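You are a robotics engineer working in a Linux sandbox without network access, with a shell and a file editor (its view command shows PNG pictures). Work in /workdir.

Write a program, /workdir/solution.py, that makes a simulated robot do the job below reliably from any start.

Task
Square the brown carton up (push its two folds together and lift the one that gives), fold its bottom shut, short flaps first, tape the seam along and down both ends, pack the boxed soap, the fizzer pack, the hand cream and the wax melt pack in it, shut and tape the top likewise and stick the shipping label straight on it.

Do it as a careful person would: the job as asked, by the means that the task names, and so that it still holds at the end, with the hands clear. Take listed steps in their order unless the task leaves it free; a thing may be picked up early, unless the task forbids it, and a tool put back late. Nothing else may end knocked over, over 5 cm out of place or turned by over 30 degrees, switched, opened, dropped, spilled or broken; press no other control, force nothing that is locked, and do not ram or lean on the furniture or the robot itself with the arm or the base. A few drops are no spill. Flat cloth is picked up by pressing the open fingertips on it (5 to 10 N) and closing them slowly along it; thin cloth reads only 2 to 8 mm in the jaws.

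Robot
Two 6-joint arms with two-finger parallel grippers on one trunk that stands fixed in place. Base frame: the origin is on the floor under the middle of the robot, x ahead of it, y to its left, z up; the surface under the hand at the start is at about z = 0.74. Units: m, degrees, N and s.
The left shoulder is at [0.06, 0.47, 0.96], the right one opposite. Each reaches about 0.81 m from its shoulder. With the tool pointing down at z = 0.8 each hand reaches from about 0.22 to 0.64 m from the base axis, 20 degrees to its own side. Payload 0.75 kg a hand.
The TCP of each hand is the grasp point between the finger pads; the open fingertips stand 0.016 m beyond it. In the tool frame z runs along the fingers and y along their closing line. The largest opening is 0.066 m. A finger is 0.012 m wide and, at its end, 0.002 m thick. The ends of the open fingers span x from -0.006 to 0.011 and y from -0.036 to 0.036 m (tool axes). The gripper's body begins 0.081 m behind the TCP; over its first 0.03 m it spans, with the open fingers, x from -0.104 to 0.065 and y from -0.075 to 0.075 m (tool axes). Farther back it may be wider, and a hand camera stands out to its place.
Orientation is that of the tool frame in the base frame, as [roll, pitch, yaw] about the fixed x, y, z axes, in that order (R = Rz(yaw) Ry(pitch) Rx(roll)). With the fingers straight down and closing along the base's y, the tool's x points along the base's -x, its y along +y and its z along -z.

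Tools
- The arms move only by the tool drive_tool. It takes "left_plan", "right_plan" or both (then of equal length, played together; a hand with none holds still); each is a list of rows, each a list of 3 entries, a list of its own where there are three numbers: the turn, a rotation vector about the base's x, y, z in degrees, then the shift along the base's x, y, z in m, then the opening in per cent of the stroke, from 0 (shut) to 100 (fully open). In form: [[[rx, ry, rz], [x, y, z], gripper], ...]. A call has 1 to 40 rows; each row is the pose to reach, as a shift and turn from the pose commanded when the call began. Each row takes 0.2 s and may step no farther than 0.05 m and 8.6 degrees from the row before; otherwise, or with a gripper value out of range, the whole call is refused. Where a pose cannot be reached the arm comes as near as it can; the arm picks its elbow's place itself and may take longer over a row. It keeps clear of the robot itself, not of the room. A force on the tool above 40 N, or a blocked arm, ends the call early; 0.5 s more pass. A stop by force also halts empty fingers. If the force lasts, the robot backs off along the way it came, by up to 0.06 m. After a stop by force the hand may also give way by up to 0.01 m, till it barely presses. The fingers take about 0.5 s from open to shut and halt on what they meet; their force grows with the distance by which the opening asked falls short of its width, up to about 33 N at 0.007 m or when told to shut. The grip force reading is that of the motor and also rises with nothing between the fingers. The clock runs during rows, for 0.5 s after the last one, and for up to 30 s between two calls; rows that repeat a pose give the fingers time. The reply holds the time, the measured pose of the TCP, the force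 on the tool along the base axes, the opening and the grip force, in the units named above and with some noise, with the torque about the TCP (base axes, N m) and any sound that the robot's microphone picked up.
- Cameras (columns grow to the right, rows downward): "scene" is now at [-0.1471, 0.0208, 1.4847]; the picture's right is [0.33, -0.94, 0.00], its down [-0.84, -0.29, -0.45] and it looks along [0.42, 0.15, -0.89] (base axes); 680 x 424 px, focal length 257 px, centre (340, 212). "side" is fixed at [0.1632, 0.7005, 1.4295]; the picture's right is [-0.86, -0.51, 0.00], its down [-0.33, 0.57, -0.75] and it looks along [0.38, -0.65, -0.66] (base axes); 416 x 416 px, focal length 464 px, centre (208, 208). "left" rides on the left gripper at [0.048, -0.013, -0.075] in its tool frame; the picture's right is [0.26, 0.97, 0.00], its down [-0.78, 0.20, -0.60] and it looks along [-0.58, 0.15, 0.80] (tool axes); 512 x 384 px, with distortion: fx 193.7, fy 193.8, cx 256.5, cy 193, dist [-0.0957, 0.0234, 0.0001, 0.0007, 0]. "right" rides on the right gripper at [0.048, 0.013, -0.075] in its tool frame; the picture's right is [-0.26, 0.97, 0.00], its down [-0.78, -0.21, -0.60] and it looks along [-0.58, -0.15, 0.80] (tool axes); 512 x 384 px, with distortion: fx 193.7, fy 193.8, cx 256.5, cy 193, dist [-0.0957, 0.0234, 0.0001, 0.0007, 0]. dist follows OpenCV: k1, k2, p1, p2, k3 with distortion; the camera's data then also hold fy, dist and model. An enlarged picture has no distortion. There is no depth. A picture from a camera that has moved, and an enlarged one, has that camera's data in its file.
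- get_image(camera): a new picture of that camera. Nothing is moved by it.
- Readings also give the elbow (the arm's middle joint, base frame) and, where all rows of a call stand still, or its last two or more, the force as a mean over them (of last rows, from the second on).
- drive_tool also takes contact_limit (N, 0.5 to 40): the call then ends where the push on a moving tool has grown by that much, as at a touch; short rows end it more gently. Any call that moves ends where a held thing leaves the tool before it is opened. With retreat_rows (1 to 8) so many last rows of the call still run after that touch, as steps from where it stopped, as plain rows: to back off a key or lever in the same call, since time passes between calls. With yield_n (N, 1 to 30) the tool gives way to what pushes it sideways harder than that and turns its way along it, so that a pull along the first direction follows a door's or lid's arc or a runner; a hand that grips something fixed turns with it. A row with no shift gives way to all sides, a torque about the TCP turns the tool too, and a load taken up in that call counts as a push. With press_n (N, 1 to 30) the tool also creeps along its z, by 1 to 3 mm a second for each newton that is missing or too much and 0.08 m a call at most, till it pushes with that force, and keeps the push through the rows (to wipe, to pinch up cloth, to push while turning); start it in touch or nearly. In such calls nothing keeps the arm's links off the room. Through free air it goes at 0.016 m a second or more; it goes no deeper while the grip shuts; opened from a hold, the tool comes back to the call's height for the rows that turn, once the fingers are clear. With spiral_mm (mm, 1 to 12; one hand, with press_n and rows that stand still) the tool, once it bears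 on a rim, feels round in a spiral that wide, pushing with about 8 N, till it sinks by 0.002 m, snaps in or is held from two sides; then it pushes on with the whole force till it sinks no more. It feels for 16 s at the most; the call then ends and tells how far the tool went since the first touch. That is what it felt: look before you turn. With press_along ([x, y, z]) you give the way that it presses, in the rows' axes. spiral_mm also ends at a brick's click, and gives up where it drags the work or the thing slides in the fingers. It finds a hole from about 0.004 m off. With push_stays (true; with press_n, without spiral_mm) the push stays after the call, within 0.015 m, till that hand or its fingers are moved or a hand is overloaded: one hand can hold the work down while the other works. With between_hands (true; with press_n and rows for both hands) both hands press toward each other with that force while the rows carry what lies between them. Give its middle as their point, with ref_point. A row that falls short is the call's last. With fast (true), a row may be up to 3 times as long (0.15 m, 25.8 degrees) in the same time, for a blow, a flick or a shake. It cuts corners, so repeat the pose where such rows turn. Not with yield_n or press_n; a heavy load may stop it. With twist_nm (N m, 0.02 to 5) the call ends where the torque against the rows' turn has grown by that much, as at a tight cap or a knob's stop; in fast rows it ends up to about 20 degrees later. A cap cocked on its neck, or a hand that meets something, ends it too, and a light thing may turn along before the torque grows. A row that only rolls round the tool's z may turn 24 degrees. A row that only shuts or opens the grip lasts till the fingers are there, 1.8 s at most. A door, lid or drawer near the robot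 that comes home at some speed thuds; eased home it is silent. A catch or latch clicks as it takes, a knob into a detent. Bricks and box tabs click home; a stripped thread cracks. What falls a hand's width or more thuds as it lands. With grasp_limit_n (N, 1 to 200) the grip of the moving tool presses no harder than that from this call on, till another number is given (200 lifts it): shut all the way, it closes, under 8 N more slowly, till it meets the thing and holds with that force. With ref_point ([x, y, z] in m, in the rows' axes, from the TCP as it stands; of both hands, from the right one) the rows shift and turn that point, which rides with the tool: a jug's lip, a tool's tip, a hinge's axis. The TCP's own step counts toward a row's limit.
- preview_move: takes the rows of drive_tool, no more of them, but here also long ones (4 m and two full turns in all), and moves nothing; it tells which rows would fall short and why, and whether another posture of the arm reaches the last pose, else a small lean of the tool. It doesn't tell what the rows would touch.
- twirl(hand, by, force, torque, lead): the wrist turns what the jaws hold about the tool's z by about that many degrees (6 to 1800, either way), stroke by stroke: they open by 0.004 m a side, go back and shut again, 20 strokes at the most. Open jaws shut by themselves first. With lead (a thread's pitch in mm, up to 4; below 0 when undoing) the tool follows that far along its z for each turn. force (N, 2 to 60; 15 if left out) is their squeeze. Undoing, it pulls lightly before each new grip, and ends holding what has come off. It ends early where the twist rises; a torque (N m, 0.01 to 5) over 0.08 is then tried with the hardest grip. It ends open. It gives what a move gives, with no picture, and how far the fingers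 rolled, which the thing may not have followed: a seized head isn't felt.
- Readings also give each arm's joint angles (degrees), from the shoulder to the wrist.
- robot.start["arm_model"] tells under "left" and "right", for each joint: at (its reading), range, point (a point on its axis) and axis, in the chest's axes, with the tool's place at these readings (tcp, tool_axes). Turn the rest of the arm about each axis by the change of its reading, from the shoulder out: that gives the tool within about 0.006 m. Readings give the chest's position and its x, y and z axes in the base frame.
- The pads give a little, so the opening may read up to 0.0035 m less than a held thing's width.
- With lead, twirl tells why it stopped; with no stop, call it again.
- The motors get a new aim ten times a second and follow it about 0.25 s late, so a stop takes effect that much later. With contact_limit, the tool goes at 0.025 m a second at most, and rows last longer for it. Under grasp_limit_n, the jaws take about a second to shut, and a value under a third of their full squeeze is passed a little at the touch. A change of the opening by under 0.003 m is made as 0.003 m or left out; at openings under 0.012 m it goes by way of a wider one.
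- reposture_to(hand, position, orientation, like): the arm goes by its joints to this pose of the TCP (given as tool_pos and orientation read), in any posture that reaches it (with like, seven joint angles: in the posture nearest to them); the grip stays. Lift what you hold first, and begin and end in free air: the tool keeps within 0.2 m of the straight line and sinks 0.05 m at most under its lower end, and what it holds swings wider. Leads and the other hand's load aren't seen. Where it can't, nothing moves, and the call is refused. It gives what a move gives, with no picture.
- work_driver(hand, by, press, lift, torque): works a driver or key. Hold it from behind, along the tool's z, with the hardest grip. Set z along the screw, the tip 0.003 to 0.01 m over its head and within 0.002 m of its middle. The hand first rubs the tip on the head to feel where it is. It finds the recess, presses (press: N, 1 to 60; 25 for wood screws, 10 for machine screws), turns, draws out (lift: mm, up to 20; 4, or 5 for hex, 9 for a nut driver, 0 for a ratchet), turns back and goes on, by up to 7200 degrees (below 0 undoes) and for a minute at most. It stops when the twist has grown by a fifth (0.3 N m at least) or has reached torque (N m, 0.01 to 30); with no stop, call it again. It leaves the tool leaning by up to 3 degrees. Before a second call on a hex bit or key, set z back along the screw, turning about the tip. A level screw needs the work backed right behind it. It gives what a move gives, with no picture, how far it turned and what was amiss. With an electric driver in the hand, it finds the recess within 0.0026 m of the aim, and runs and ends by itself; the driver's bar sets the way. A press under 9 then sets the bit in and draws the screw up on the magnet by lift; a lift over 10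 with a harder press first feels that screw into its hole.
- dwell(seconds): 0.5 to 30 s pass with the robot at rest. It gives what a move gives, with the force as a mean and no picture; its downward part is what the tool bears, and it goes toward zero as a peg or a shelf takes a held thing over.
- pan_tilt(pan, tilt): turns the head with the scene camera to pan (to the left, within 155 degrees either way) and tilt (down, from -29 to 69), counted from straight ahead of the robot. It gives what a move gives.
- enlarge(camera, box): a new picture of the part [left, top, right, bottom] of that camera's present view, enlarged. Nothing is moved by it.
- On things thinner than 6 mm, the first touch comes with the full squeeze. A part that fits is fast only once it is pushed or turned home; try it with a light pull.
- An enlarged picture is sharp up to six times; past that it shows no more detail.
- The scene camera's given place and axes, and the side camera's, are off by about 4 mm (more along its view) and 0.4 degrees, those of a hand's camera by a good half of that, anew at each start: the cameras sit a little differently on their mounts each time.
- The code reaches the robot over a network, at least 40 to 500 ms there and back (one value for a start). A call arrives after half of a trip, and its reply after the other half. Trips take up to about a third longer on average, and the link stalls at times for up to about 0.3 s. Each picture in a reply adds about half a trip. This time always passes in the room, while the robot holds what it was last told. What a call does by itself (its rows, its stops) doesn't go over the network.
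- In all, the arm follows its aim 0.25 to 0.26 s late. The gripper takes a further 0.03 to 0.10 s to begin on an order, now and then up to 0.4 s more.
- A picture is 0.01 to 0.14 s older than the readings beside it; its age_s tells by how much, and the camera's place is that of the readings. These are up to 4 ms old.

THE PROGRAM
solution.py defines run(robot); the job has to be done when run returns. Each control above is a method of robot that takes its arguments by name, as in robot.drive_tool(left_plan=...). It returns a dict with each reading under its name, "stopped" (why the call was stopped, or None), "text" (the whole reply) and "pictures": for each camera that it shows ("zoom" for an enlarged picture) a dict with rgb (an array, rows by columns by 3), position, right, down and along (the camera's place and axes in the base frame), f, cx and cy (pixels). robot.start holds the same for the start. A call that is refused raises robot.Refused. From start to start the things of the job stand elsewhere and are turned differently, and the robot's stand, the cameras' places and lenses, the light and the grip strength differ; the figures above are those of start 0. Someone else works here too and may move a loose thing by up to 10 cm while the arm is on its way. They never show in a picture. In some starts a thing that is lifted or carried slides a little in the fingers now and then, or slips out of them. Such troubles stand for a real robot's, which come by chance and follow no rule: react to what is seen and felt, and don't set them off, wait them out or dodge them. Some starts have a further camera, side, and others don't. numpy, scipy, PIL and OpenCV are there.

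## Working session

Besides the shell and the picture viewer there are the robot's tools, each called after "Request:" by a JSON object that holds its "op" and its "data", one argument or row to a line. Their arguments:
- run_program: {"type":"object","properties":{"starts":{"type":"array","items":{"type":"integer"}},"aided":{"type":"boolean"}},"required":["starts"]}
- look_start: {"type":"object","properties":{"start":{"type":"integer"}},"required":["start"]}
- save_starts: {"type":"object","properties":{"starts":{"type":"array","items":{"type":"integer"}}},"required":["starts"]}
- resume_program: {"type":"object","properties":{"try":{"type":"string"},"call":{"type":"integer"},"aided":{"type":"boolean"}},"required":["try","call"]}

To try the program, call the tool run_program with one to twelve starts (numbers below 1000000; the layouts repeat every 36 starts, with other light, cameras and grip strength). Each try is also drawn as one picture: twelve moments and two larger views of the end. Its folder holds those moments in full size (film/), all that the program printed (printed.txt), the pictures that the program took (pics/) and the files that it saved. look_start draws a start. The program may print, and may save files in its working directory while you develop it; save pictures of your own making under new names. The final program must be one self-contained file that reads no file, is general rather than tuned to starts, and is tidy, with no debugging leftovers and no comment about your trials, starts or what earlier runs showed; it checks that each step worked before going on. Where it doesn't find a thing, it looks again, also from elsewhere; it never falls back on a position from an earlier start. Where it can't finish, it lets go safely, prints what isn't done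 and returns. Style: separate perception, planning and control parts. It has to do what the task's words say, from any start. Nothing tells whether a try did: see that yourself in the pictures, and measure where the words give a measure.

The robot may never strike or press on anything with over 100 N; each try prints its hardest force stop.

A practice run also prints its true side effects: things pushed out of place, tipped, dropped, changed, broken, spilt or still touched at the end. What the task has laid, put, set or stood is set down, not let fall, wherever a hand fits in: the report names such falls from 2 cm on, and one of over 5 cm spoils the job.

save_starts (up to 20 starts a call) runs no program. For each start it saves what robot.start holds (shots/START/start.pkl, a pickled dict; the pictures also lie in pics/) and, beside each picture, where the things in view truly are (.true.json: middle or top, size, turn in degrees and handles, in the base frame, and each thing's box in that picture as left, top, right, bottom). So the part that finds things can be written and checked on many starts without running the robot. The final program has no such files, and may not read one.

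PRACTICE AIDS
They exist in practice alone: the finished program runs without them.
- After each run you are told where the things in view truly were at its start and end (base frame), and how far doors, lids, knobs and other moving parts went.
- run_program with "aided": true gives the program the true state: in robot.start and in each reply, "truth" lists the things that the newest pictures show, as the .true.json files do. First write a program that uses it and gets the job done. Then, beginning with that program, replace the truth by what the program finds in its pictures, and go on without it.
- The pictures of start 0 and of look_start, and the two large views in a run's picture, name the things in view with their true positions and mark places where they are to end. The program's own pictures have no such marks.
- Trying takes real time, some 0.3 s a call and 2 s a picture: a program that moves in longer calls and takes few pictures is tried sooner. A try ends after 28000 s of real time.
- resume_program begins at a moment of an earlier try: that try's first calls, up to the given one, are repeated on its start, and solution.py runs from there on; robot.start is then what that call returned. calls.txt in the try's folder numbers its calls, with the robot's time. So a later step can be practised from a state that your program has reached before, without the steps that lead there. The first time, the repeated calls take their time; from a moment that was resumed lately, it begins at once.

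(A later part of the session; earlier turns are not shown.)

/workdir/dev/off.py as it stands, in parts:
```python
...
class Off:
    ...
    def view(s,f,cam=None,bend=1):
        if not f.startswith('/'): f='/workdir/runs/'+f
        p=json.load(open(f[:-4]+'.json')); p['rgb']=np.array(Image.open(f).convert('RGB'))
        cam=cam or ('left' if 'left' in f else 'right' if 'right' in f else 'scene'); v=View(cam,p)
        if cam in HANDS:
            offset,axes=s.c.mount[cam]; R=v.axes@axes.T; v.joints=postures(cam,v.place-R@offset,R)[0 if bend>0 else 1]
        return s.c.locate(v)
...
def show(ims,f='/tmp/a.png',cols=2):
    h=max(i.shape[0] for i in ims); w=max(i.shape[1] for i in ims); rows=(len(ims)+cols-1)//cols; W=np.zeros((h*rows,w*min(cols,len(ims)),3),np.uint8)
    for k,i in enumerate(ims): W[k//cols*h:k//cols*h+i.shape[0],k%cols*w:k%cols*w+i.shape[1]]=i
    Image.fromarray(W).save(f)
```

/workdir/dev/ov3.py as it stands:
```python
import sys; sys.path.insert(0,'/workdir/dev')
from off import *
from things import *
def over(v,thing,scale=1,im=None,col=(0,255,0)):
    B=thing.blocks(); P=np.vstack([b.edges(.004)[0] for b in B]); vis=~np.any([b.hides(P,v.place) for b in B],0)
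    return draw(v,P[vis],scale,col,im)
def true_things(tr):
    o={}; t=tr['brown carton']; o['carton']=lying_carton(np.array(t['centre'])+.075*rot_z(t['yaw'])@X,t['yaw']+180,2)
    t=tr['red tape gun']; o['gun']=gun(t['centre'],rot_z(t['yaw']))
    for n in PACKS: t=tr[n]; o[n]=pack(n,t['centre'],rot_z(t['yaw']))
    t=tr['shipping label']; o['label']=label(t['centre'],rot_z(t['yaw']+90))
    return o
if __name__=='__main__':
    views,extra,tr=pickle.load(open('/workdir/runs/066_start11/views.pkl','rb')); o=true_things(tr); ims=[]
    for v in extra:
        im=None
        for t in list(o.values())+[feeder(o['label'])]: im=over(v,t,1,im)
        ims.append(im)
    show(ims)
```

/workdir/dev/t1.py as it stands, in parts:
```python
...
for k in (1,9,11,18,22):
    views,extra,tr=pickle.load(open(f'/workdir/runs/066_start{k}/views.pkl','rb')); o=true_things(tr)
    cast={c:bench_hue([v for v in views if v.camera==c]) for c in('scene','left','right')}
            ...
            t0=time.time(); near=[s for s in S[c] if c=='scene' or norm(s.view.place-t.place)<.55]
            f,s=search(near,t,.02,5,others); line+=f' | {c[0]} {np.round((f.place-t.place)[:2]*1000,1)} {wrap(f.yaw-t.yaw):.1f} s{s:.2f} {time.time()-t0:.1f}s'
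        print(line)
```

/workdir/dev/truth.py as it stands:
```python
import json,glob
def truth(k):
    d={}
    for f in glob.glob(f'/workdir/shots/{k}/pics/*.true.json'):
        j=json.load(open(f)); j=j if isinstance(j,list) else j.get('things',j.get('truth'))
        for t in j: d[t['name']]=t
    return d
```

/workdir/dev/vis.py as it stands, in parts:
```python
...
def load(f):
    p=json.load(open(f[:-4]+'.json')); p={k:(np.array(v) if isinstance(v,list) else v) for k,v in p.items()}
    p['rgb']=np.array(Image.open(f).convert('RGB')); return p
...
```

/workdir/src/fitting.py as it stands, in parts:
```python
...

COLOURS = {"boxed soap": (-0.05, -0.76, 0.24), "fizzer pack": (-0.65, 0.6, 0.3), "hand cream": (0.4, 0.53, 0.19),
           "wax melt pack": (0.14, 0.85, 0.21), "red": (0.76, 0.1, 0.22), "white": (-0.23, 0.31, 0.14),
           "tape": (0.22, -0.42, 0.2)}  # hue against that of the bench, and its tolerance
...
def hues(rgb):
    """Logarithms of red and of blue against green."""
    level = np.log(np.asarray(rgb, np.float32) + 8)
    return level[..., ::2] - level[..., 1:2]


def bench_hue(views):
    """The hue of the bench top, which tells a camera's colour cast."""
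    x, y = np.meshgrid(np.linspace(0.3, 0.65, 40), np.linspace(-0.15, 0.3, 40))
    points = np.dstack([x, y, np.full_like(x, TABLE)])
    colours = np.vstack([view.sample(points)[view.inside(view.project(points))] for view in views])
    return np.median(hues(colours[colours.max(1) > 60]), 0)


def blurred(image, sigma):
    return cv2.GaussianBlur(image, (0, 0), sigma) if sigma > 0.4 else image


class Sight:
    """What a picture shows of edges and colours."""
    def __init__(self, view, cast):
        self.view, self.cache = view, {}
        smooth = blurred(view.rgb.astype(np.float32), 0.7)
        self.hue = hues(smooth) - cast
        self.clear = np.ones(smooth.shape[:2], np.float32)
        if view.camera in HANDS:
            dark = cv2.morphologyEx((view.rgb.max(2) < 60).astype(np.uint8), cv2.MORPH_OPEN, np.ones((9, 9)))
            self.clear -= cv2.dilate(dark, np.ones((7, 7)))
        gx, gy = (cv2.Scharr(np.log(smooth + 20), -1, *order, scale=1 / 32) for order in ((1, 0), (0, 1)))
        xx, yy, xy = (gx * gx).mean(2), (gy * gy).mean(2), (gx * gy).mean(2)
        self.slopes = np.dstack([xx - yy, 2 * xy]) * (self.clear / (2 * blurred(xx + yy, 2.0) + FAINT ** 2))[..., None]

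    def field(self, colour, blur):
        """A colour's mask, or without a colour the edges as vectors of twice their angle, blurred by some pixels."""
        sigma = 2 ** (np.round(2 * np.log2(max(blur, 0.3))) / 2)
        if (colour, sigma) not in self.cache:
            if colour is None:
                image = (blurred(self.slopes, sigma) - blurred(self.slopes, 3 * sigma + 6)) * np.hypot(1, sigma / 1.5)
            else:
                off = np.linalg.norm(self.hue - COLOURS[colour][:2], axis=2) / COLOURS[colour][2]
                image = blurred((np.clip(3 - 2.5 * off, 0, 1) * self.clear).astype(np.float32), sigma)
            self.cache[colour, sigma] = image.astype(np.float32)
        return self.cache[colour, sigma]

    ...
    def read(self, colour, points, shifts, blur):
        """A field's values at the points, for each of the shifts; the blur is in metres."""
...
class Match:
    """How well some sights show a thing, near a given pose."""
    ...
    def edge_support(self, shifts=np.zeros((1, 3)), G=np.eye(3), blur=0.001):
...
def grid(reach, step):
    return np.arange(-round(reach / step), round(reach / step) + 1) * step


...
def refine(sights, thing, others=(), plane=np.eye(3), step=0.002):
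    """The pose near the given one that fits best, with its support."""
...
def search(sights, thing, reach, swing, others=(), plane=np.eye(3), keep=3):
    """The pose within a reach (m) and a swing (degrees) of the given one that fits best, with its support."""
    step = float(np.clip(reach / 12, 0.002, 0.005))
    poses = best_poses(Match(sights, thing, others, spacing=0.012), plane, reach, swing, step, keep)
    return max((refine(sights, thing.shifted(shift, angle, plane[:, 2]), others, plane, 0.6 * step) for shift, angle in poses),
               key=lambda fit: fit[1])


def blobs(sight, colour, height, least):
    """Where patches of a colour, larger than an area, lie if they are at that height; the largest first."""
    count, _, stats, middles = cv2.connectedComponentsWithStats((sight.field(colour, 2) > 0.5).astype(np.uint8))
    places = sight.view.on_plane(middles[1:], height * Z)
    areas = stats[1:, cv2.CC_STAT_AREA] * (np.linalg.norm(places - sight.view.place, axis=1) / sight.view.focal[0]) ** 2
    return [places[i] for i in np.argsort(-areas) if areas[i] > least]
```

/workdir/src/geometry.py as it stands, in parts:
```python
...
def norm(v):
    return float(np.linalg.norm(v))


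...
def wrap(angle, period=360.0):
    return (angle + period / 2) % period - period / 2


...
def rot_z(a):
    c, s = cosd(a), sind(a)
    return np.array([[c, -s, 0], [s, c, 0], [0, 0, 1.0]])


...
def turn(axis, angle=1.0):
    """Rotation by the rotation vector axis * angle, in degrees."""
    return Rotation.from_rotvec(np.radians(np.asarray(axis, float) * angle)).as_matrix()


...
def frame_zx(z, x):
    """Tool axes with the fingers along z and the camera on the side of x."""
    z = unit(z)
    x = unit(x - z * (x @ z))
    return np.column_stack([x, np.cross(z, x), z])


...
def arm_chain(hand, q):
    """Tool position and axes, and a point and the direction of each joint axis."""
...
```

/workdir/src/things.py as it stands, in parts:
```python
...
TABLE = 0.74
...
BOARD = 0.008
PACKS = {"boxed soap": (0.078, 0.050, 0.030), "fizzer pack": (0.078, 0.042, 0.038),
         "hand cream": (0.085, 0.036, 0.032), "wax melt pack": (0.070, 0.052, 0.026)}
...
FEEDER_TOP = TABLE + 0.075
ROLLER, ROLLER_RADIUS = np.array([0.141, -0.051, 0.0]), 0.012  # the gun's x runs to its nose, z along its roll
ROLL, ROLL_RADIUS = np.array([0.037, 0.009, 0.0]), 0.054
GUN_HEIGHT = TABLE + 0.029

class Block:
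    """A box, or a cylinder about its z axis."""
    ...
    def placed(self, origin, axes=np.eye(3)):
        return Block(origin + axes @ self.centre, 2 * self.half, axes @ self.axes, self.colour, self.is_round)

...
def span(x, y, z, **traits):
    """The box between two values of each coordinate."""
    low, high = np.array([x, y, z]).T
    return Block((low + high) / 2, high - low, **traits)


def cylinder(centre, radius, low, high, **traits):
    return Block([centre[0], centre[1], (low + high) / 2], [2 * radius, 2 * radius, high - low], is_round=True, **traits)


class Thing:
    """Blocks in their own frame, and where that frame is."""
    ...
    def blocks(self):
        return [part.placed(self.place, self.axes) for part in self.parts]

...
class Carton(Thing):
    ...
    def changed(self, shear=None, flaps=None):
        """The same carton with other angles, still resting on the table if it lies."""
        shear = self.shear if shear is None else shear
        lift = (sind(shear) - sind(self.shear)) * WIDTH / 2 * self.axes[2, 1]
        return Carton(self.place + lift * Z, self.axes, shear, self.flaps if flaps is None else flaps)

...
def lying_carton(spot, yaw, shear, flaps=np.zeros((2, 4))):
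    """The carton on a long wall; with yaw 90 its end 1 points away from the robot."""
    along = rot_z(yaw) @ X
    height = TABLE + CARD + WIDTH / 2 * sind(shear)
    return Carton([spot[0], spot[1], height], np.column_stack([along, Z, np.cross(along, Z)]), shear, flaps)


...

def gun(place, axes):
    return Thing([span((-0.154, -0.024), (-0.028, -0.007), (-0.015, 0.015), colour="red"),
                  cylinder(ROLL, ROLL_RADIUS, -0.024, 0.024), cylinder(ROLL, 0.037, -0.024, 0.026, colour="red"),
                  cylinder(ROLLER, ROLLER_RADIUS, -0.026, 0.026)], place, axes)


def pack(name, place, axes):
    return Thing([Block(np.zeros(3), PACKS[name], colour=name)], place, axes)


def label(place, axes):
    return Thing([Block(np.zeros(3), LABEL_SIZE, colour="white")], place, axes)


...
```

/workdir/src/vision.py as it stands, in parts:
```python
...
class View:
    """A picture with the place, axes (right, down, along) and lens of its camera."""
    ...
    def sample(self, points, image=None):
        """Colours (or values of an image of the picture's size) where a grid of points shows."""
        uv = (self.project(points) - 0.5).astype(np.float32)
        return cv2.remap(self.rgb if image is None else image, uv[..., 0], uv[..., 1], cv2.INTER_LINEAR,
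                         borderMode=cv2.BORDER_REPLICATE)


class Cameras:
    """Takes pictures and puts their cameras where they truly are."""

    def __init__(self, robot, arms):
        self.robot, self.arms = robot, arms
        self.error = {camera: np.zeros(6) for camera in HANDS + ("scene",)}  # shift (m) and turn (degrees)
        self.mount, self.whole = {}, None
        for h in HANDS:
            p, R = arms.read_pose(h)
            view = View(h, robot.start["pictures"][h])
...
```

View /tmp/a.png

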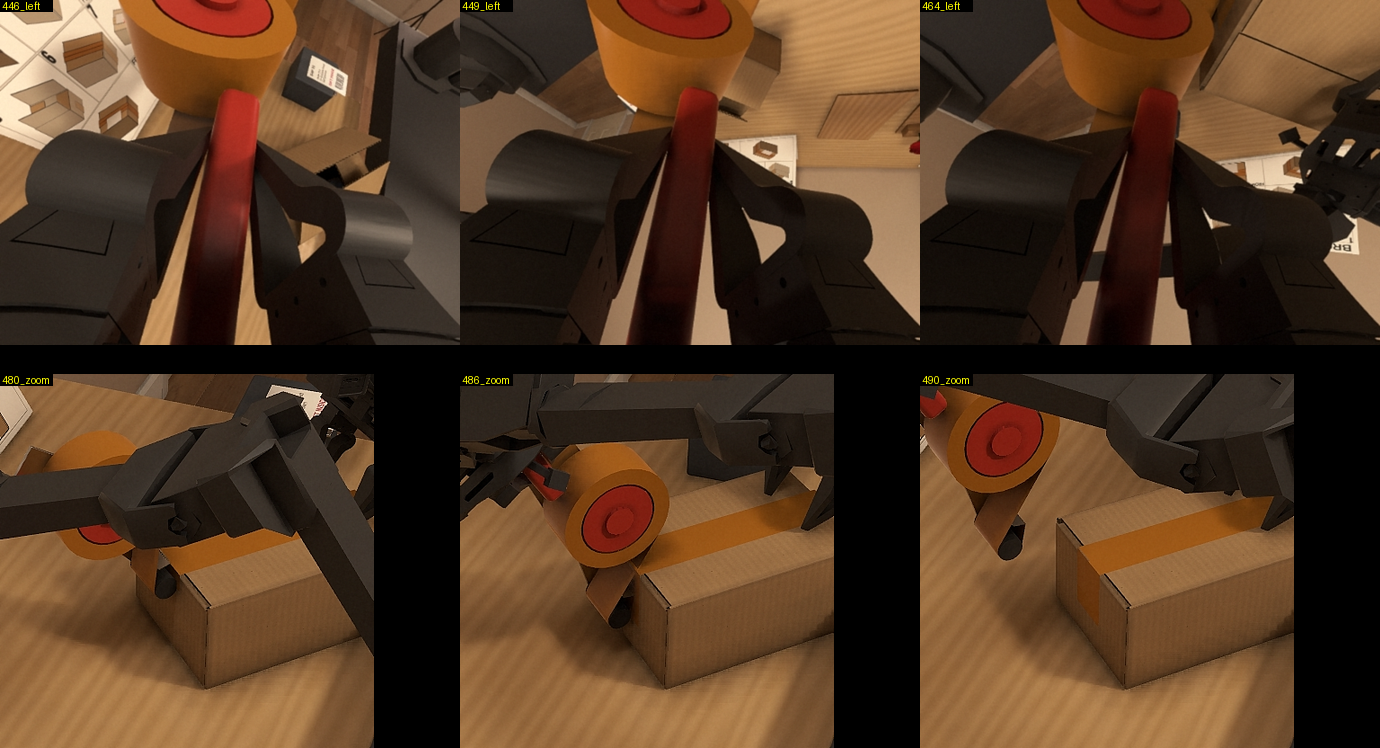

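```bash
cd /workdir; python3 - <<'E'
s=open('src/things.py').read()
s=s.replace('''ROLLER, ROLLER_RADIUS = np.array([0.141, -0.051, 0.0]), 0.012  # the gun's x runs to its nose, z along its roll
ROLL, ROLL_RADIUS = np.array([0.037, 0.009, 0.0]), 0.054
''','''ROLLER, ROLLER_RADIUS = np.array([0.104, -0.06, 0.0]), 0.012  # from the roll's middle; x runs to the gun's nose
HANDLE_Y = -0.0265
''')
old=s[s.index("def gun(place"):s.index("def pack(")]
s=s.replace(old,'''def gun(place, axes):
    return Thing([span((-0.191, -0.061), (HANDLE_Y - 0.0105, HANDLE_Y + 0.0105), (-0.015, 0.015), colour="red"),
                  cylinder((0, 0), 0.054, -0.024, 0.024, colour="tape"), cylinder((0, 0), 0.037, -0.024, 0.026, colour="red"),
                  cylinder(ROLLER, ROLLER_RADIUS, -0.026, 0.026)], place, axes)


''')
s+='''

def board(packs):
    """The board under packs that have not been taken yet."""
    middle = np.mean([one.place for one in packs], 0)
    yaw = np.degrees(np.angle(sum(np.exp(2j * np.radians(one.yaw)) for one in packs))) / 2
    return Thing([Block(np.zeros(3), (0.2, 0.15, BOARD))], [middle[0], middle[1], TABLE + BOARD / 2], rot_z(yaw))


def hand_parts(width):
    """The gripper in its tool frame: the body, then the fingers."""
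    body = [span((-0.024, 0.017), (-0.077, 0.077), (-0.1, -0.072)), span((0, 0.065), (-0.022, 0.022), (-0.1, -0.07)),
            span((-0.105, 0), (-0.028, 0.028), (-0.14, -0.095)), cylinder((0, 0), 0.035, -0.235, -0.1)]
    fingers = [span(x, sorted([side * width / 2, side * (width / 2 + thick)]), z) for side in (1, -1)
               for x, thick, z in (((-0.008, 0.013), 0.005, (-0.005, 0.016)), ((-0.016, 0.019), 0.013, (-0.035, -0.005)),
                                   ((-0.027, 0.028), 0.022, (-0.072, -0.035)))]
    return body, fingers


def limb(start, end, radius):
    return Block((start + end) / 2, (2 * radius, 2 * radius, norm(end - start) + radius),
                 frame_zx(end - start, np.cross(end - start, Z)), is_round=True)


def arm_blocks(hand, q, width):
    p, R, joints, _ = arm_chain(hand, q)
    return ([part.placed(p, R) for parts in hand_parts(width) for part in parts]
            + [limb(joints[2], joints[3], 0.035), limb(joints[1], joints[2], 0.04)])


ROBOT_PLATE = span((-0.2, 0.178), (-0.56, 0.56), (0.775, 0.835))


def all_blocks(things):
    return [block for thing in things for block in thing.blocks()]
'''
open('src/things.py','w').write(s)
s=open('dev/ov3.py').read()
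s=s.replace("gun(t['centre'],rot_z(t['yaw']))","gun(t['centre']+rot_z(t['yaw'])@np.array([.037,.009,0]),rot_z(t['yaw']))")
open('dev/ov3.py','w').write(s)
E
cat > src/finding.py <<'E'
from fitting import *

# ======================================================================
# Perception: finding the things of the job
# ======================================================================

CARTON_SEEN, THING_SEEN = 0.12, 0.55  # the least support for a fit
PACK_ATTITUDES = [np.eye(3), turn(X, 90), turn(Y, 90)]


def best_fit(fits, least):
    """The thing of the fit (thing, support) with the most support, or None if that is too little."""
    thing, support = max(fits, key=lambda fit: fit[1], default=(None, 0))
    return thing if support >= least else None


def find_flat_carton(sights, others):
    return best_fit([search(sights, lying_carton((0.37, 0.05), 90, 2), 0.2, 40, others, keep=6)], CARTON_SEEN)


def find_gun(sights, others):
    hubs = blobs(sights[0], "red", GUN_HEIGHT + 0.026, 0.0008)[:4]
    return best_fit([search(sights, gun(hub - 0.026 * Z, np.eye(3)), 0.02, 180, others, keep=1) for hub in hubs], THING_SEEN)


def find_label(sights, others):
    spots = blobs(sights[0], "white", FEEDER_TOP, 0.002)[:4]
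    return best_fit([search(sights, label(spot, np.eye(3)), 0.02, 90, others, keep=1) for spot in spots], THING_SEEN)


def find_pack(name, sights, others, floors, attitudes=PACK_ATTITUDES[:1]):
    """A pack that rests at one of the heights in floors, in one of the attitudes."""
    fits = []
    for floor in floors:
        for axes in attitudes:
            height = np.abs(axes[2]) @ PACKS[name]
            for spot in blobs(sights[0], name, floor + 0.7 * height, 0.0005)[:3]:
                fits.append(search(sights, pack(name, np.r_[spot[:2], floor + height / 2], axes), 0.016, 90, others, keep=1))
    return best_fit(fits, THING_SEEN)


def find_bench_edge(sight):
    """How far ahead the bench top begins, or at least is seen to."""
    x, y = np.meshgrid(np.arange(0.15, 0.33, 0.002), np.linspace(-0.1, 0.25, 30))
    level = np.median(sight.view.sample(np.dstack([x, y, np.full_like(x, TABLE)]))[..., 0], 0)
    return float(x[0, level < 0.7 * np.median(level[-15:])].max(initial=0.15))


def fit_angle(sights, make, angles, parts, others):
    """The angle for which the chosen parts of the thing make(angle) fit best."""
    def score(angle, blur):
        thing = make(angle)
        match = Match(sights, thing, others, parts(thing))
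        return (match.edge_support(blur=blur)[0] - CARTON_SEEN) * match.count

    rough = max(angles, key=lambda angle: score(angle, 0.002))
    return float(max(rough + np.arange(-2, 2.1, 1.0), key=lambda angle: score(angle, 0.001)))


def fit_shear(sights, carton, others, angles):
    return carton.changed(shear=fit_angle(sights, carton.changed, angles, lambda thing: None, others))


def fit_flaps(sights, carton, others, walls, angles):
    """The carton with the upper flaps of these walls as the sights show them."""
    for wall in walls:
        def with_flap(angle):
            flaps = carton.flaps.copy()
            flaps[1, wall] = angle
            return carton.changed(flaps=flaps)

        carton = with_flap(fit_angle(sights, with_flap, angles, lambda thing: [thing.leaves[1, wall]], others))
    return carton
E
cat > dev/t2.py <<'E'
import sys,time; sys.path.insert(0,'/workdir/dev')
from ov3 import *
import finding; from finding import *
def bf(fits,least):
    print('   ',np.round(sorted([f[1] for f in fits])[::-1],2),end=''); return max(fits,key=lambda f:f[1],default=(None,0))[0]
finding.best_fit=bf
for k in (1,9,11,18,22):
    views,extra,tr=pickle.load(open(f'/workdir/runs/066_start{k}/views.pkl','rb')); o=true_things(tr)
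    cast=bench_hue([v for v in views if v.camera=='scene']); S=[Sight(v,cast) for v in extra]
    print('start',k,'edge',find_bench_edge(S[0]))
    def rep(n,f):
        t0=time.time(); f=f(); t=o[n]; print('',n,np.round((f.place-t.place)[:2]*1000),round(wrap(f.yaw-t.yaw,180),1),f'{time.time()-t0:.1f}s')
    rep('carton',lambda:find_flat_carton(S[:1],[])); rep('gun',lambda:find_gun(S[1:2],[])); rep('label',lambda:find_label(S[3:],[]))
    for n in PACKS: rep(n,lambda:find_pack(n,S[2:3],[],[.748],PACK_ATTITUDES))
E
python3 dev/t2.py
```

```text
start 1 edge 0.23600000000000007
    [0.31] carton [-3. -1.] -0.3 2.4s
    [0.8  0.17] gun [2. 0.] 0.4 1.5s
    [1.01 0.48] label [-2. -1.] 0.2 0.2s
    [0.58 0.4  0.32] boxed soap [2. 5.] -0.0 0.2s
    [0.74 0.58 0.42] fizzer pack [0. 4.] -0.1 0.2s
    [0.77 0.7  0.39] hand cream [1. 4.] -0.4 0.2s
    []Traceback (most recent call last):
  File "/workdir/dev/t2.py", line 14, in <module>
    for n in PACKS: rep(n,lambda:find_pack(n,S[2:3],[],[.748],PACK_ATTITUDES))
                    ~~~^^^^^^^^^^^^^^^^^^^^^^^^^^^^^^^^^^^^^^^^^^^^^^^^^^^^^^^
  File "/workdir/dev/t2.py", line 12, in rep
    t0=time.time(); f=f(); t=o[n]; print('',n,np.round((f.place-t.place)[:2]*1000),round(wrap(f.yaw-t.yaw,180),1),f'{time.time()-t0:.1f}s')
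                                                        ^^^^^^^
AttributeError: 'NoneType' object has no attribute 'place'
```

```bash
cd /workdir; cat > /tmp/v5.py <<'E'
import sys,time; sys.path.insert(0,'/workdir/dev')
from ov3 import *
from finding import *
import matplotlib; matplotlib.use('Agg'); import matplotlib.pyplot as plt
fig,ax=plt.subplots(1,2,figsize=(14,7))
for k in (1,9,11,18,22):
    views,extra,tr=pickle.load(open(f'/workdir/runs/066_start{k}/views.pkl','rb')); o=true_things(tr)
    for cam in('scene','left','right'):
        cast=bench_hue([v for v in views if v.camera==cam])
        for v in (extra if cam=='scene' else [v for v in views if v.camera==cam]):
            s=Sight(v,cast)
            for n,t in o.items():
                if n=='carton' or (cam!='scene' and norm(t.place-v.place)>.35): continue
                t,_=refine([s],t,[],step=.003)
                for _,P,c in Match([s],t,all_blocks([u for m,u in o.items() if m!=n])).patches:
                    h=v.sample(P[None],s.hue)[0]; ax[int(cam!='scene')].scatter(*h.T,s=2,c={'boxed soap':'y','fizzer pack':'b','hand cream':'pink','wax melt pack':'purple','red':'r','white':'gray','tape':'orange'}[c])
for a in ax:
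    for c,(x,y,r) in COLOURS.items(): a.add_patch(plt.Circle((x,y),r,fill=False))
    a.set_xlim(-1.4,1.3); a.set_ylim(-1.4,1.4); a.grid()
plt.tight_layout(); plt.savefig('/tmp/a.png',dpi=80)
E
python3 /tmp/v5.py
```

```text
Traceback (most recent call last):
  File "/tmp/v5.py", line 4, in <module>
    import matplotlib; matplotlib.use('Agg'); import matplotlib.pyplot as plt
    ^^^^^^^^^^^^^^^^^
ModuleNotFoundError: No module named 'matplotlib'
```

View /tmp/a.png

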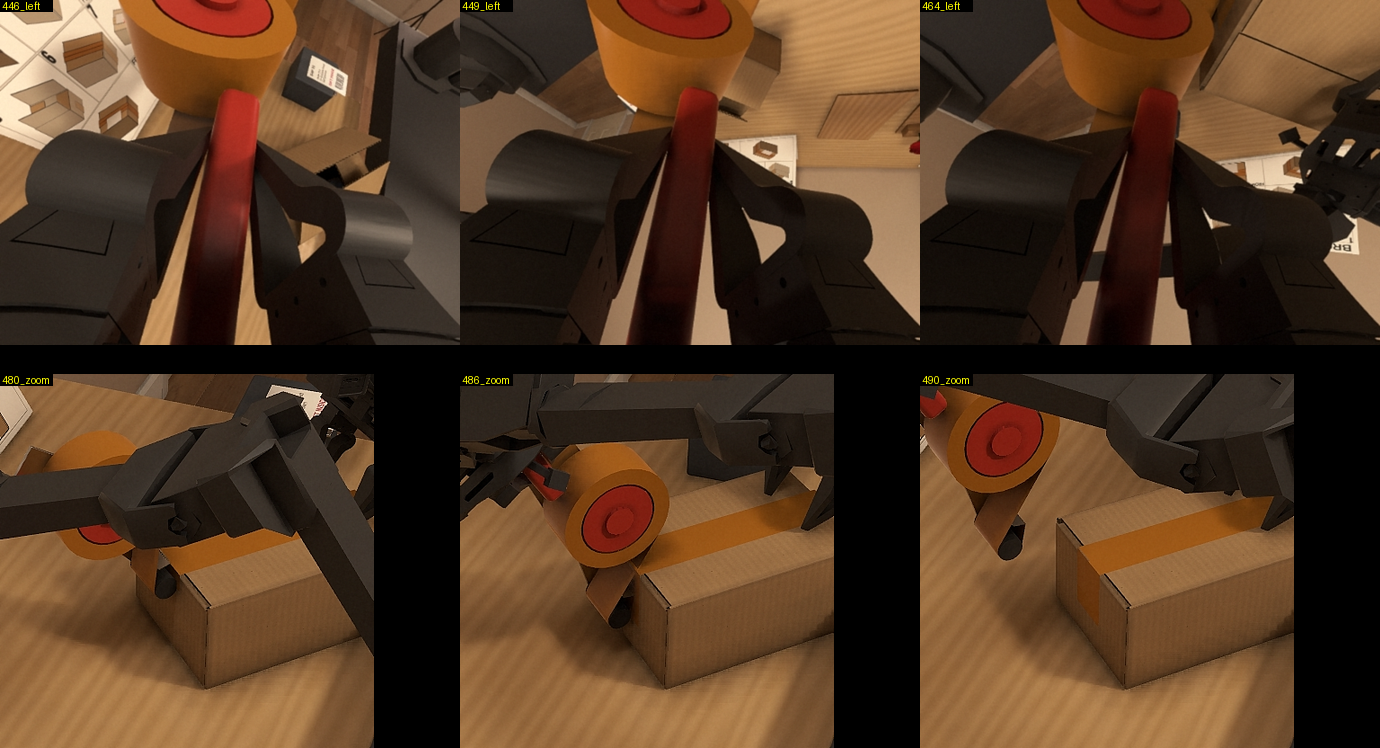

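```bash
cd /workdir; python3 - <<'E'
s=open('/tmp/v5.py').read()
s=s.replace("import matplotlib; matplotlib.use('Agg'); import matplotlib.pyplot as plt\nfig,ax=plt.subplots(1,2,figsize=(14,7))","ax=[np.full((520,520,3),255,np.uint8) for _ in 'ab']\npx=lambda h:(int(260+h[0]*180),int(260-h[1]*180))")
s=s[:s.index("ax[int(cam!='scene')].scatter")]+"""[cv2.circle(ax[int(cam!='scene')],px(q),1,{'boxed soap':(200,200,0),'fizzer pack':(0,0,255),'hand cream':(255,120,170),'wax melt pack':(130,0,200),'red':(255,0,0),'white':(120,120,120),'tape':(255,140,0)}[c],-1) for q in h]
for a in ax:
    for c,(x,y,r) in COLOURS.items(): cv2.circle(a,px((x,y)),int(r*180),(0,0,0))
    cv2.line(a,(0,260),(520,260),(0,0,0)); cv2.line(a,(260,0),(260,520),(0,0,0))
show(ax)
"""
open('/tmp/v5.py','w').write(s)
E
python3 /tmp/v5.py
```

```text
(no output)
```

View /tmp/a.png

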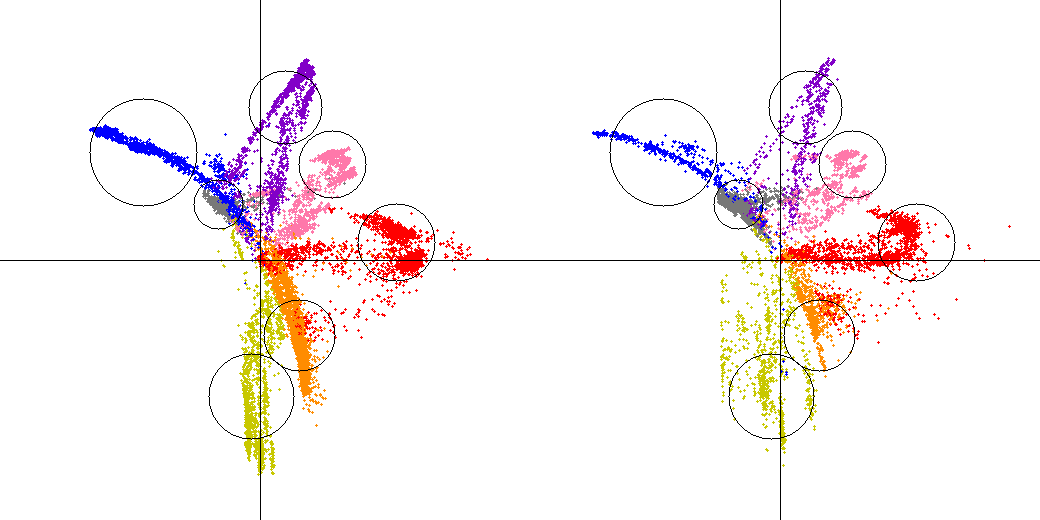

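```bash
cd /workdir; python3 - <<'E'
s=open('src/fitting.py').read()
old=s[s.index("COLOURS = "):s.index("FAINT =")]
s=s.replace(old,'''COLOURS = {  # a hue as seen from that of the bench: its direction, the tolerance of that, its least and greatest distance
    "boxed soap": (-94, 14, 0.35, 3), "fizzer pack": (139, 15, 0.55, 3), "hand cream": (50, 15, 0.4, 3),
    "wax melt pack": (82, 16, 0.5, 3), "red": (7, 19, 0.45, 3), "tape": (-65, 16, 0.17, 3), "white": (127, 24, 0.22, 0.56)}
''')
s=s.replace('''                off = np.linalg.norm(self.hue - COLOURS[colour][:2], axis=2) / COLOURS[colour][2]
                image = blurred((np.clip(3 - 2.5 * off, 0, 1) * self.clear).astype(np.float32), sigma)
''','''                direction, tolerance, least, most = COLOURS[colour]
                mask = (np.abs(wrap(self.hue - direction)) < tolerance) & (self.tint > least) & (self.tint < most)
                image = blurred(mask * self.clear, sigma)
''')
s=s.replace('''        self.hue = hues(smooth) - cast
''','''        hue = (hues(smooth) - cast) @ [1, 1j]
        self.hue, self.tint = np.degrees(np.angle(hue)), np.abs(hue)
''')
open('src/fitting.py','w').write(s)
E
python3 dev/t2.py
```

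```text
start 1 edge 0.23600000000000007
    [0.31] carton [-3. -1.] -0.3 2.5s
    [0.88 0.18] gun [2. 0.] 0.4 1.8s
    [1.01 0.47] label [-2. -1.] 0.2 0.3s
    [0.71 0.61 0.5 ] boxed soap [2. 5.] -0.0 0.2s
    [0.79 0.63 0.41] fizzer pack [0. 5.] -0.1 0.1s
    [0.86 0.72 0.43 0.26 0.25 0.21] hand cream [1. 4.] -0.4 0.2s
    [0.84 0.53 0.44] wax melt pack [0. 3.] -0.1 0.1s
start 9 edge 0.27600000000000013
    [0.33] carton [ 4. -0.] 0.1 2.1s
    [0.87 0.16] gun [6. 0.] 1.4 1.5s
    [1.06 0.42] label [ 5. -1.] 0.4 0.2s
    [1.01 0.64 0.42] boxed soap [3. 1.] 0.5 0.1s
    [1.03 0.86 0.48] fizzer pack [3. 0.] 0.2 0.1s
    [0.93 0.82 0.39 0.26 0.21 0.21] hand cream [3. 1.] -0.1 0.2s
    [0.82 0.41 0.36] wax melt pack [3. 1.] 1.3 0.1s
start 11 edge 0.23800000000000007
    [0.33] carton [-2. -1.] -0.9 2.0s
    [0.82 0.16] gun [-2. -2.] 0.8 1.2s
    [1.13] label [-4.  1.] -0.7 0.1s
    [0.91 0.59 0.38] boxed soap [-2. -4.] -1.3 0.1s
    [0.93 0.86 0.45] fizzer pack [-1. -4.] -1.3 0.1s
    [0.96 0.87 0.38 0.27 0.26 0.21 0.21 0.2  0.16] hand cream [-2. -3.] -0.7 0.3s
    [0.93 0.64 0.39] wax melt pack [-1. -3.] -1.0 0.1s
start 18 edge 0.23400000000000007
    [0.31] carton [-0. -1.] 0.3 2.0s
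    [0.85 0.15] gun [ 2. -1.] 1.3 1.6s
    [1.08] label [-0. -1.] 0.0 0.2s
    [0.95 0.56 0.41] boxed soap [-2. -0.] 0.1 0.2s
    [0.94 0.87 0.47] fizzer pack [-2. -0.] 0.1 0.1s
    [0.97 0.88 0.39 0.32 0.3  0.27 0.26 0.22 0.19] hand cream [-2. -0.] 0.2 0.3s
    [0.94 0.59 0.44] wax melt pack [-2. -1.] 0.3 0.1s
start 22 edge 0.21600000000000005
    [0.18] carton [-1.  3.] 0.6 2.0s
    [0.88 0.14] gun [2. 5.] 1.5 1.5s
    [1.01] label [2. 2.] 0.5 0.1s
    [1.05 0.67 0.59] boxed soap [-6.  4.] 0.4 0.1s
    [0.96 0.77 0.51] fizzer pack [-6.  4.] -0.2 0.1s
    [0.96 0.81 0.48 0.44 0.26 0.25 0.24 0.22 0.22] hand cream [-7.  4.] 0.3 0.3s
    [0.95 0.58 0.43] wax melt pack [-6.  5.] 0.6 0.1s
```

```bash
cd /workdir; cat > /tmp/g1.py <<'E'
import sys,time; sys.path.insert(0,'/workdir/dev')
from ov3 import *
from finding import *
D=[]
for k in (1,9,11,18,22):
    views,extra,tr=pickle.load(open(f'/workdir/runs/066_start{k}/views.pkl','rb')); o=true_things(tr)
    cast={c:bench_hue([v for v in views if v.camera==c]) for c in('scene','left','right')}
    for v in [extra[1],views[4]]+[v for v in views[6:] if norm(v.place-o['gun'].place)<.3]:
        s=Sight(v,cast[v.camera]); m=Match([s],o['gun'])
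        if m.count>150: D.append([s,o['gun']])
print(len(D))
P=dict(x0=-191,x1=-61,y0=-37,y1=-16,z0=-15,z1=15,R=54,Rz0=-24,Rz1=24,H=37,Hz=26,rx=104,ry=-60,rr=12,rz0=-26,rz1=26)
def mk(P,t):
    p={k:v/1000 for k,v in P.items()}
    return Thing([span((p['x0'],p['x1']),(p['y0'],p['y1']),(p['z0'],p['z1']),colour='red'),cylinder((0,0),p['R'],p['Rz0'],p['Rz1'],colour='tape'),cylinder((0,0),p['H'],-.02,p['Hz'],colour='red'),cylinder((p['rx'],p['ry']),p['rr'],p['rz0'],p['rz1'])],t.place,t.axes)
def sc(P): return np.mean([Match([s],mk(P,t),spacing=.003).edge_support()[0] for s,t in D])
for it in range(4):
    for d in D: d[1]=refine([d[0]],mk(P,d[1]),step=.002)[0]
    for k in P:
        vs=P[k]+np.array([-2,-1,-.5,0,.5,1,2]); P[k]=float(max(vs,key=lambda x:sc({**P,k:x})))
    print(round(sc(P),3),P)
E
python3 /tmp/g1.py
```

```text
14
0.49 {'x0': -190.0, 'x1': -60.0, 'y0': -36.0, 'y1': -16.5, 'z0': -13.0, 'z1': 14.5, 'R': 54.0, 'Rz0': -24.0, 'Rz1': 24.5, 'H': 37.0, 'Hz': 25.0, 'rx': 103.5, 'ry': -62.0, 'rr': 12.0, 'rz0': -25.5, 'rz1': 25.0}
0.537 {'x0': -190.0, 'x1': -60.0, 'y0': -36.0, 'y1': -17.0, 'z0': -13.5, 'z1': 14.5, 'R': 54.0, 'Rz0': -24.0, 'Rz1': 24.0, 'H': 37.5, 'Hz': 24.5, 'rx': 104.0, 'ry': -61.5, 'rr': 12.5, 'rz0': -25.0, 'rz1': 25.0}
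0.545 {'x0': -189.5, 'x1': -59.5, 'y0': -36.0, 'y1': -17.0, 'z0': -14.0, 'z1': 14.0, 'R': 54.0, 'Rz0': -24.0, 'Rz1': 24.0, 'H': 37.5, 'Hz': 24.5, 'rx': 104.0, 'ry': -61.5, 'rr': 12.5, 'rz0': -25.0, 'rz1': 25.0}
0.55 {'x0': -189.5, 'x1': -59.5, 'y0': -36.5, 'y1': -17.0, 'z0': -14.0, 'z1': 14.0, 'R': 54.0, 'Rz0': -24.0, 'Rz1': 24.0, 'H': 37.5, 'Hz': 24.5, 'rx': 104.5, 'ry': -61.0, 'rr': 12.5, 'rz0': -25.5, 'rz1': 25.0}
```

```bash
cd /workdir; python3 - <<'E'
s=open('src/things.py').read()
s=s.replace("np.array([0.104, -0.06, 0.0]), 0.012 ","np.array([0.104, -0.0613, 0.0]), 0.0125 ")
s=s.replace("span((-0.191, -0.061), (HANDLE_Y - 0.0105, HANDLE_Y + 0.0105), (-0.015, 0.015)","span((-0.19, -0.06), (HANDLE_Y - 0.01, HANDLE_Y + 0.01), (-0.014, 0.014)")
s=s.replace("0.037, -0.024, 0.026","0.0375, -0.023, 0.0245").replace("-0.026, 0.026)]","-0.025, 0.025)]")
open('src/things.py','w').write(s)
E
cat > dev/mklay.py <<'E'
import sys,time; sys.path.insert(0,'/workdir/dev')
from ov3 import *
from finding import *
from truth import truth
L={}; ims=[]
for k in range(23):
    p=pickle.load(open(f'/workdir/shots/{k}/start.pkl','rb'))['pictures']['scene']; v=View('scene',p); tr=truth(k)
    p=dict(p); p['rgb']=cv2.resize(np.array(p['rgb']),None,fx=2,fy=2,interpolation=cv2.INTER_CUBIC)
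    for q in('f','cx','cy'): p[q]*=2
    v=View('scene',p); S=[Sight(v,bench_hue([v]))]; o={}; miss=[]
    if 'brown carton' in tr: t=tr['brown carton']; o['carton']=lying_carton(np.array(t['centre'])+.075*rot_z(t['yaw'])@X,t['yaw']+180,2)
    else:
        t=next(t for n,t in tr.items() if 'flap' in n or 'wall' in n); miss.append('carton'); o['carton']=search(S,lying_carton((0.37, 0.05), 90, 2), 0.2, 40,keep=6)[0]
    if 'red tape gun' in tr: t=tr['red tape gun']; o['gun']=gun(t['centre']+rot_z(t['yaw'])@np.array([.037,.009,0]),rot_z(t['yaw']))
    else: o['gun']=max([search(S,gun(h-.026*Z,rot_z(-90)),.05,30) for h in blobs(S[0],'red',.795,.0003) if h[1]<.2 and h[0]<.8] or [(None,0)],key=lambda f:f[1])[0]; miss.append('gun')
    for n in PACKS:
        if n in tr: t=tr[n]; o[n]=pack(n,t['centre'],rot_z(t['yaw']))
        else: o[n]=find_pack(n,S,[],[.748]); miss.append(n)
    if 'shipping label' in tr: t=tr['shipping label']; o['label']=label(t['centre'],rot_z(t['yaw']+90))
    else: o['label']=find_label(S,[]); miss.append('label')
    o['clutter']=[Block(np.r_[t['centre'][:2],np.mean(t['foot_top_z'])],np.r_[t['size'][:2],np.diff(t['foot_top_z'])],rot_z(t['yaw'])) for n,t in tr.items() if 'foot_top_z' in t and 'size' in t and n not in PACKS and not any(w in n for w in('carton','gun','label','order board'))]
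    o['edge']=find_bench_edge(S[0]); L[k]=o
    print(k,miss,[n for n in o if o[n] is None],round(o['edge'],3),o['gun'] and (o['gun'].place[:2].round(2),round(o['gun'].yaw)))
    a,b=np.meshgrid(np.arange(.75,-.4,-.004),np.arange(.95,.1,-.004)); im=v.sample(np.dstack([b,a,0*a+.75])).copy()
    for y in(0,.2,.4): cv2.line(im,(int((.75-y)/.004),0),(int((.75-y)/.004),4),(0,255,0))
    cv2.line(im,(int(.35/.004),0),(int(.35/.004),300),(0,255,0)); cv2.line(im,(0,int(.55/.004)),(400,int(.55/.004)),(0,255,0)); cv2.putText(im,str(k),(5,205),0,.6,(255,255,0),2); ims.append(im)
pickle.dump(L,open('/workdir/dev/lay23.pkl','wb')); show(ims,cols=5)
E
python3 dev/mklay.py
```

```text
0 ['gun'] [] 0.24 (array([0.64, 0.08]), -92)
1 ['gun'] [] 0.232 (array([0.65, 0.06]), -125)
2 ['gun'] [] 0.236 (array([0.51, 0.03]), -82)
3 ['gun'] ['gun'] 0.228 None
4 ['gun'] [] 0.248 (array([ 0.6 , -0.14]), -94)
5 ['gun'] [] 0.232 (array([ 0.6 , -0.21]), -89)
6 ['gun'] [] 0.236 (array([0.58, 0.04]), -80)
7 ['gun'] ['gun'] 0.24 None
8 ['gun'] [] 0.272 (array([ 0.68, -0.1 ]), -117)
9 ['gun'] [] 0.266 (array([ 0.69, -0.04]), -85)
10 ['gun'] [] 0.272 (array([ 0.67, -0.18]), -91)
11 ['gun'] [] 0.246 (array([ 0.65, -0.2 ]), -101)
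12 ['carton', 'gun'] [] 0.234 (array([ 0.61, -0.09]), -84)
13 ['gun'] [] 0.234 (array([ 0.62, -0.03]), -93)
14 ['gun'] [] 0.226 (array([ 0.59, -0.21]), -89)
15 ['carton', 'gun'] [] 0.226 (array([ 0.52, -0.1 ]), -90)
16 ['carton', 'gun'] [] 0.23 (array([ 0.6 , -0.21]), -90)
17 ['gun'] [] 0.24 (array([ 0.63, -0.11]), -92)
18 ['gun'] [] 0.236 (array([ 0.6 , -0.16]), -89)
19 ['gun'] [] 0.224 (array([ 0.58, -0.13]), -97)
20 ['gun'] ['gun'] 0.228 None
21 ['gun'] ['gun'] 0.236 None
22 ['gun'] [] 0.228 (array([ 0.57, -0.21]), -86)
```

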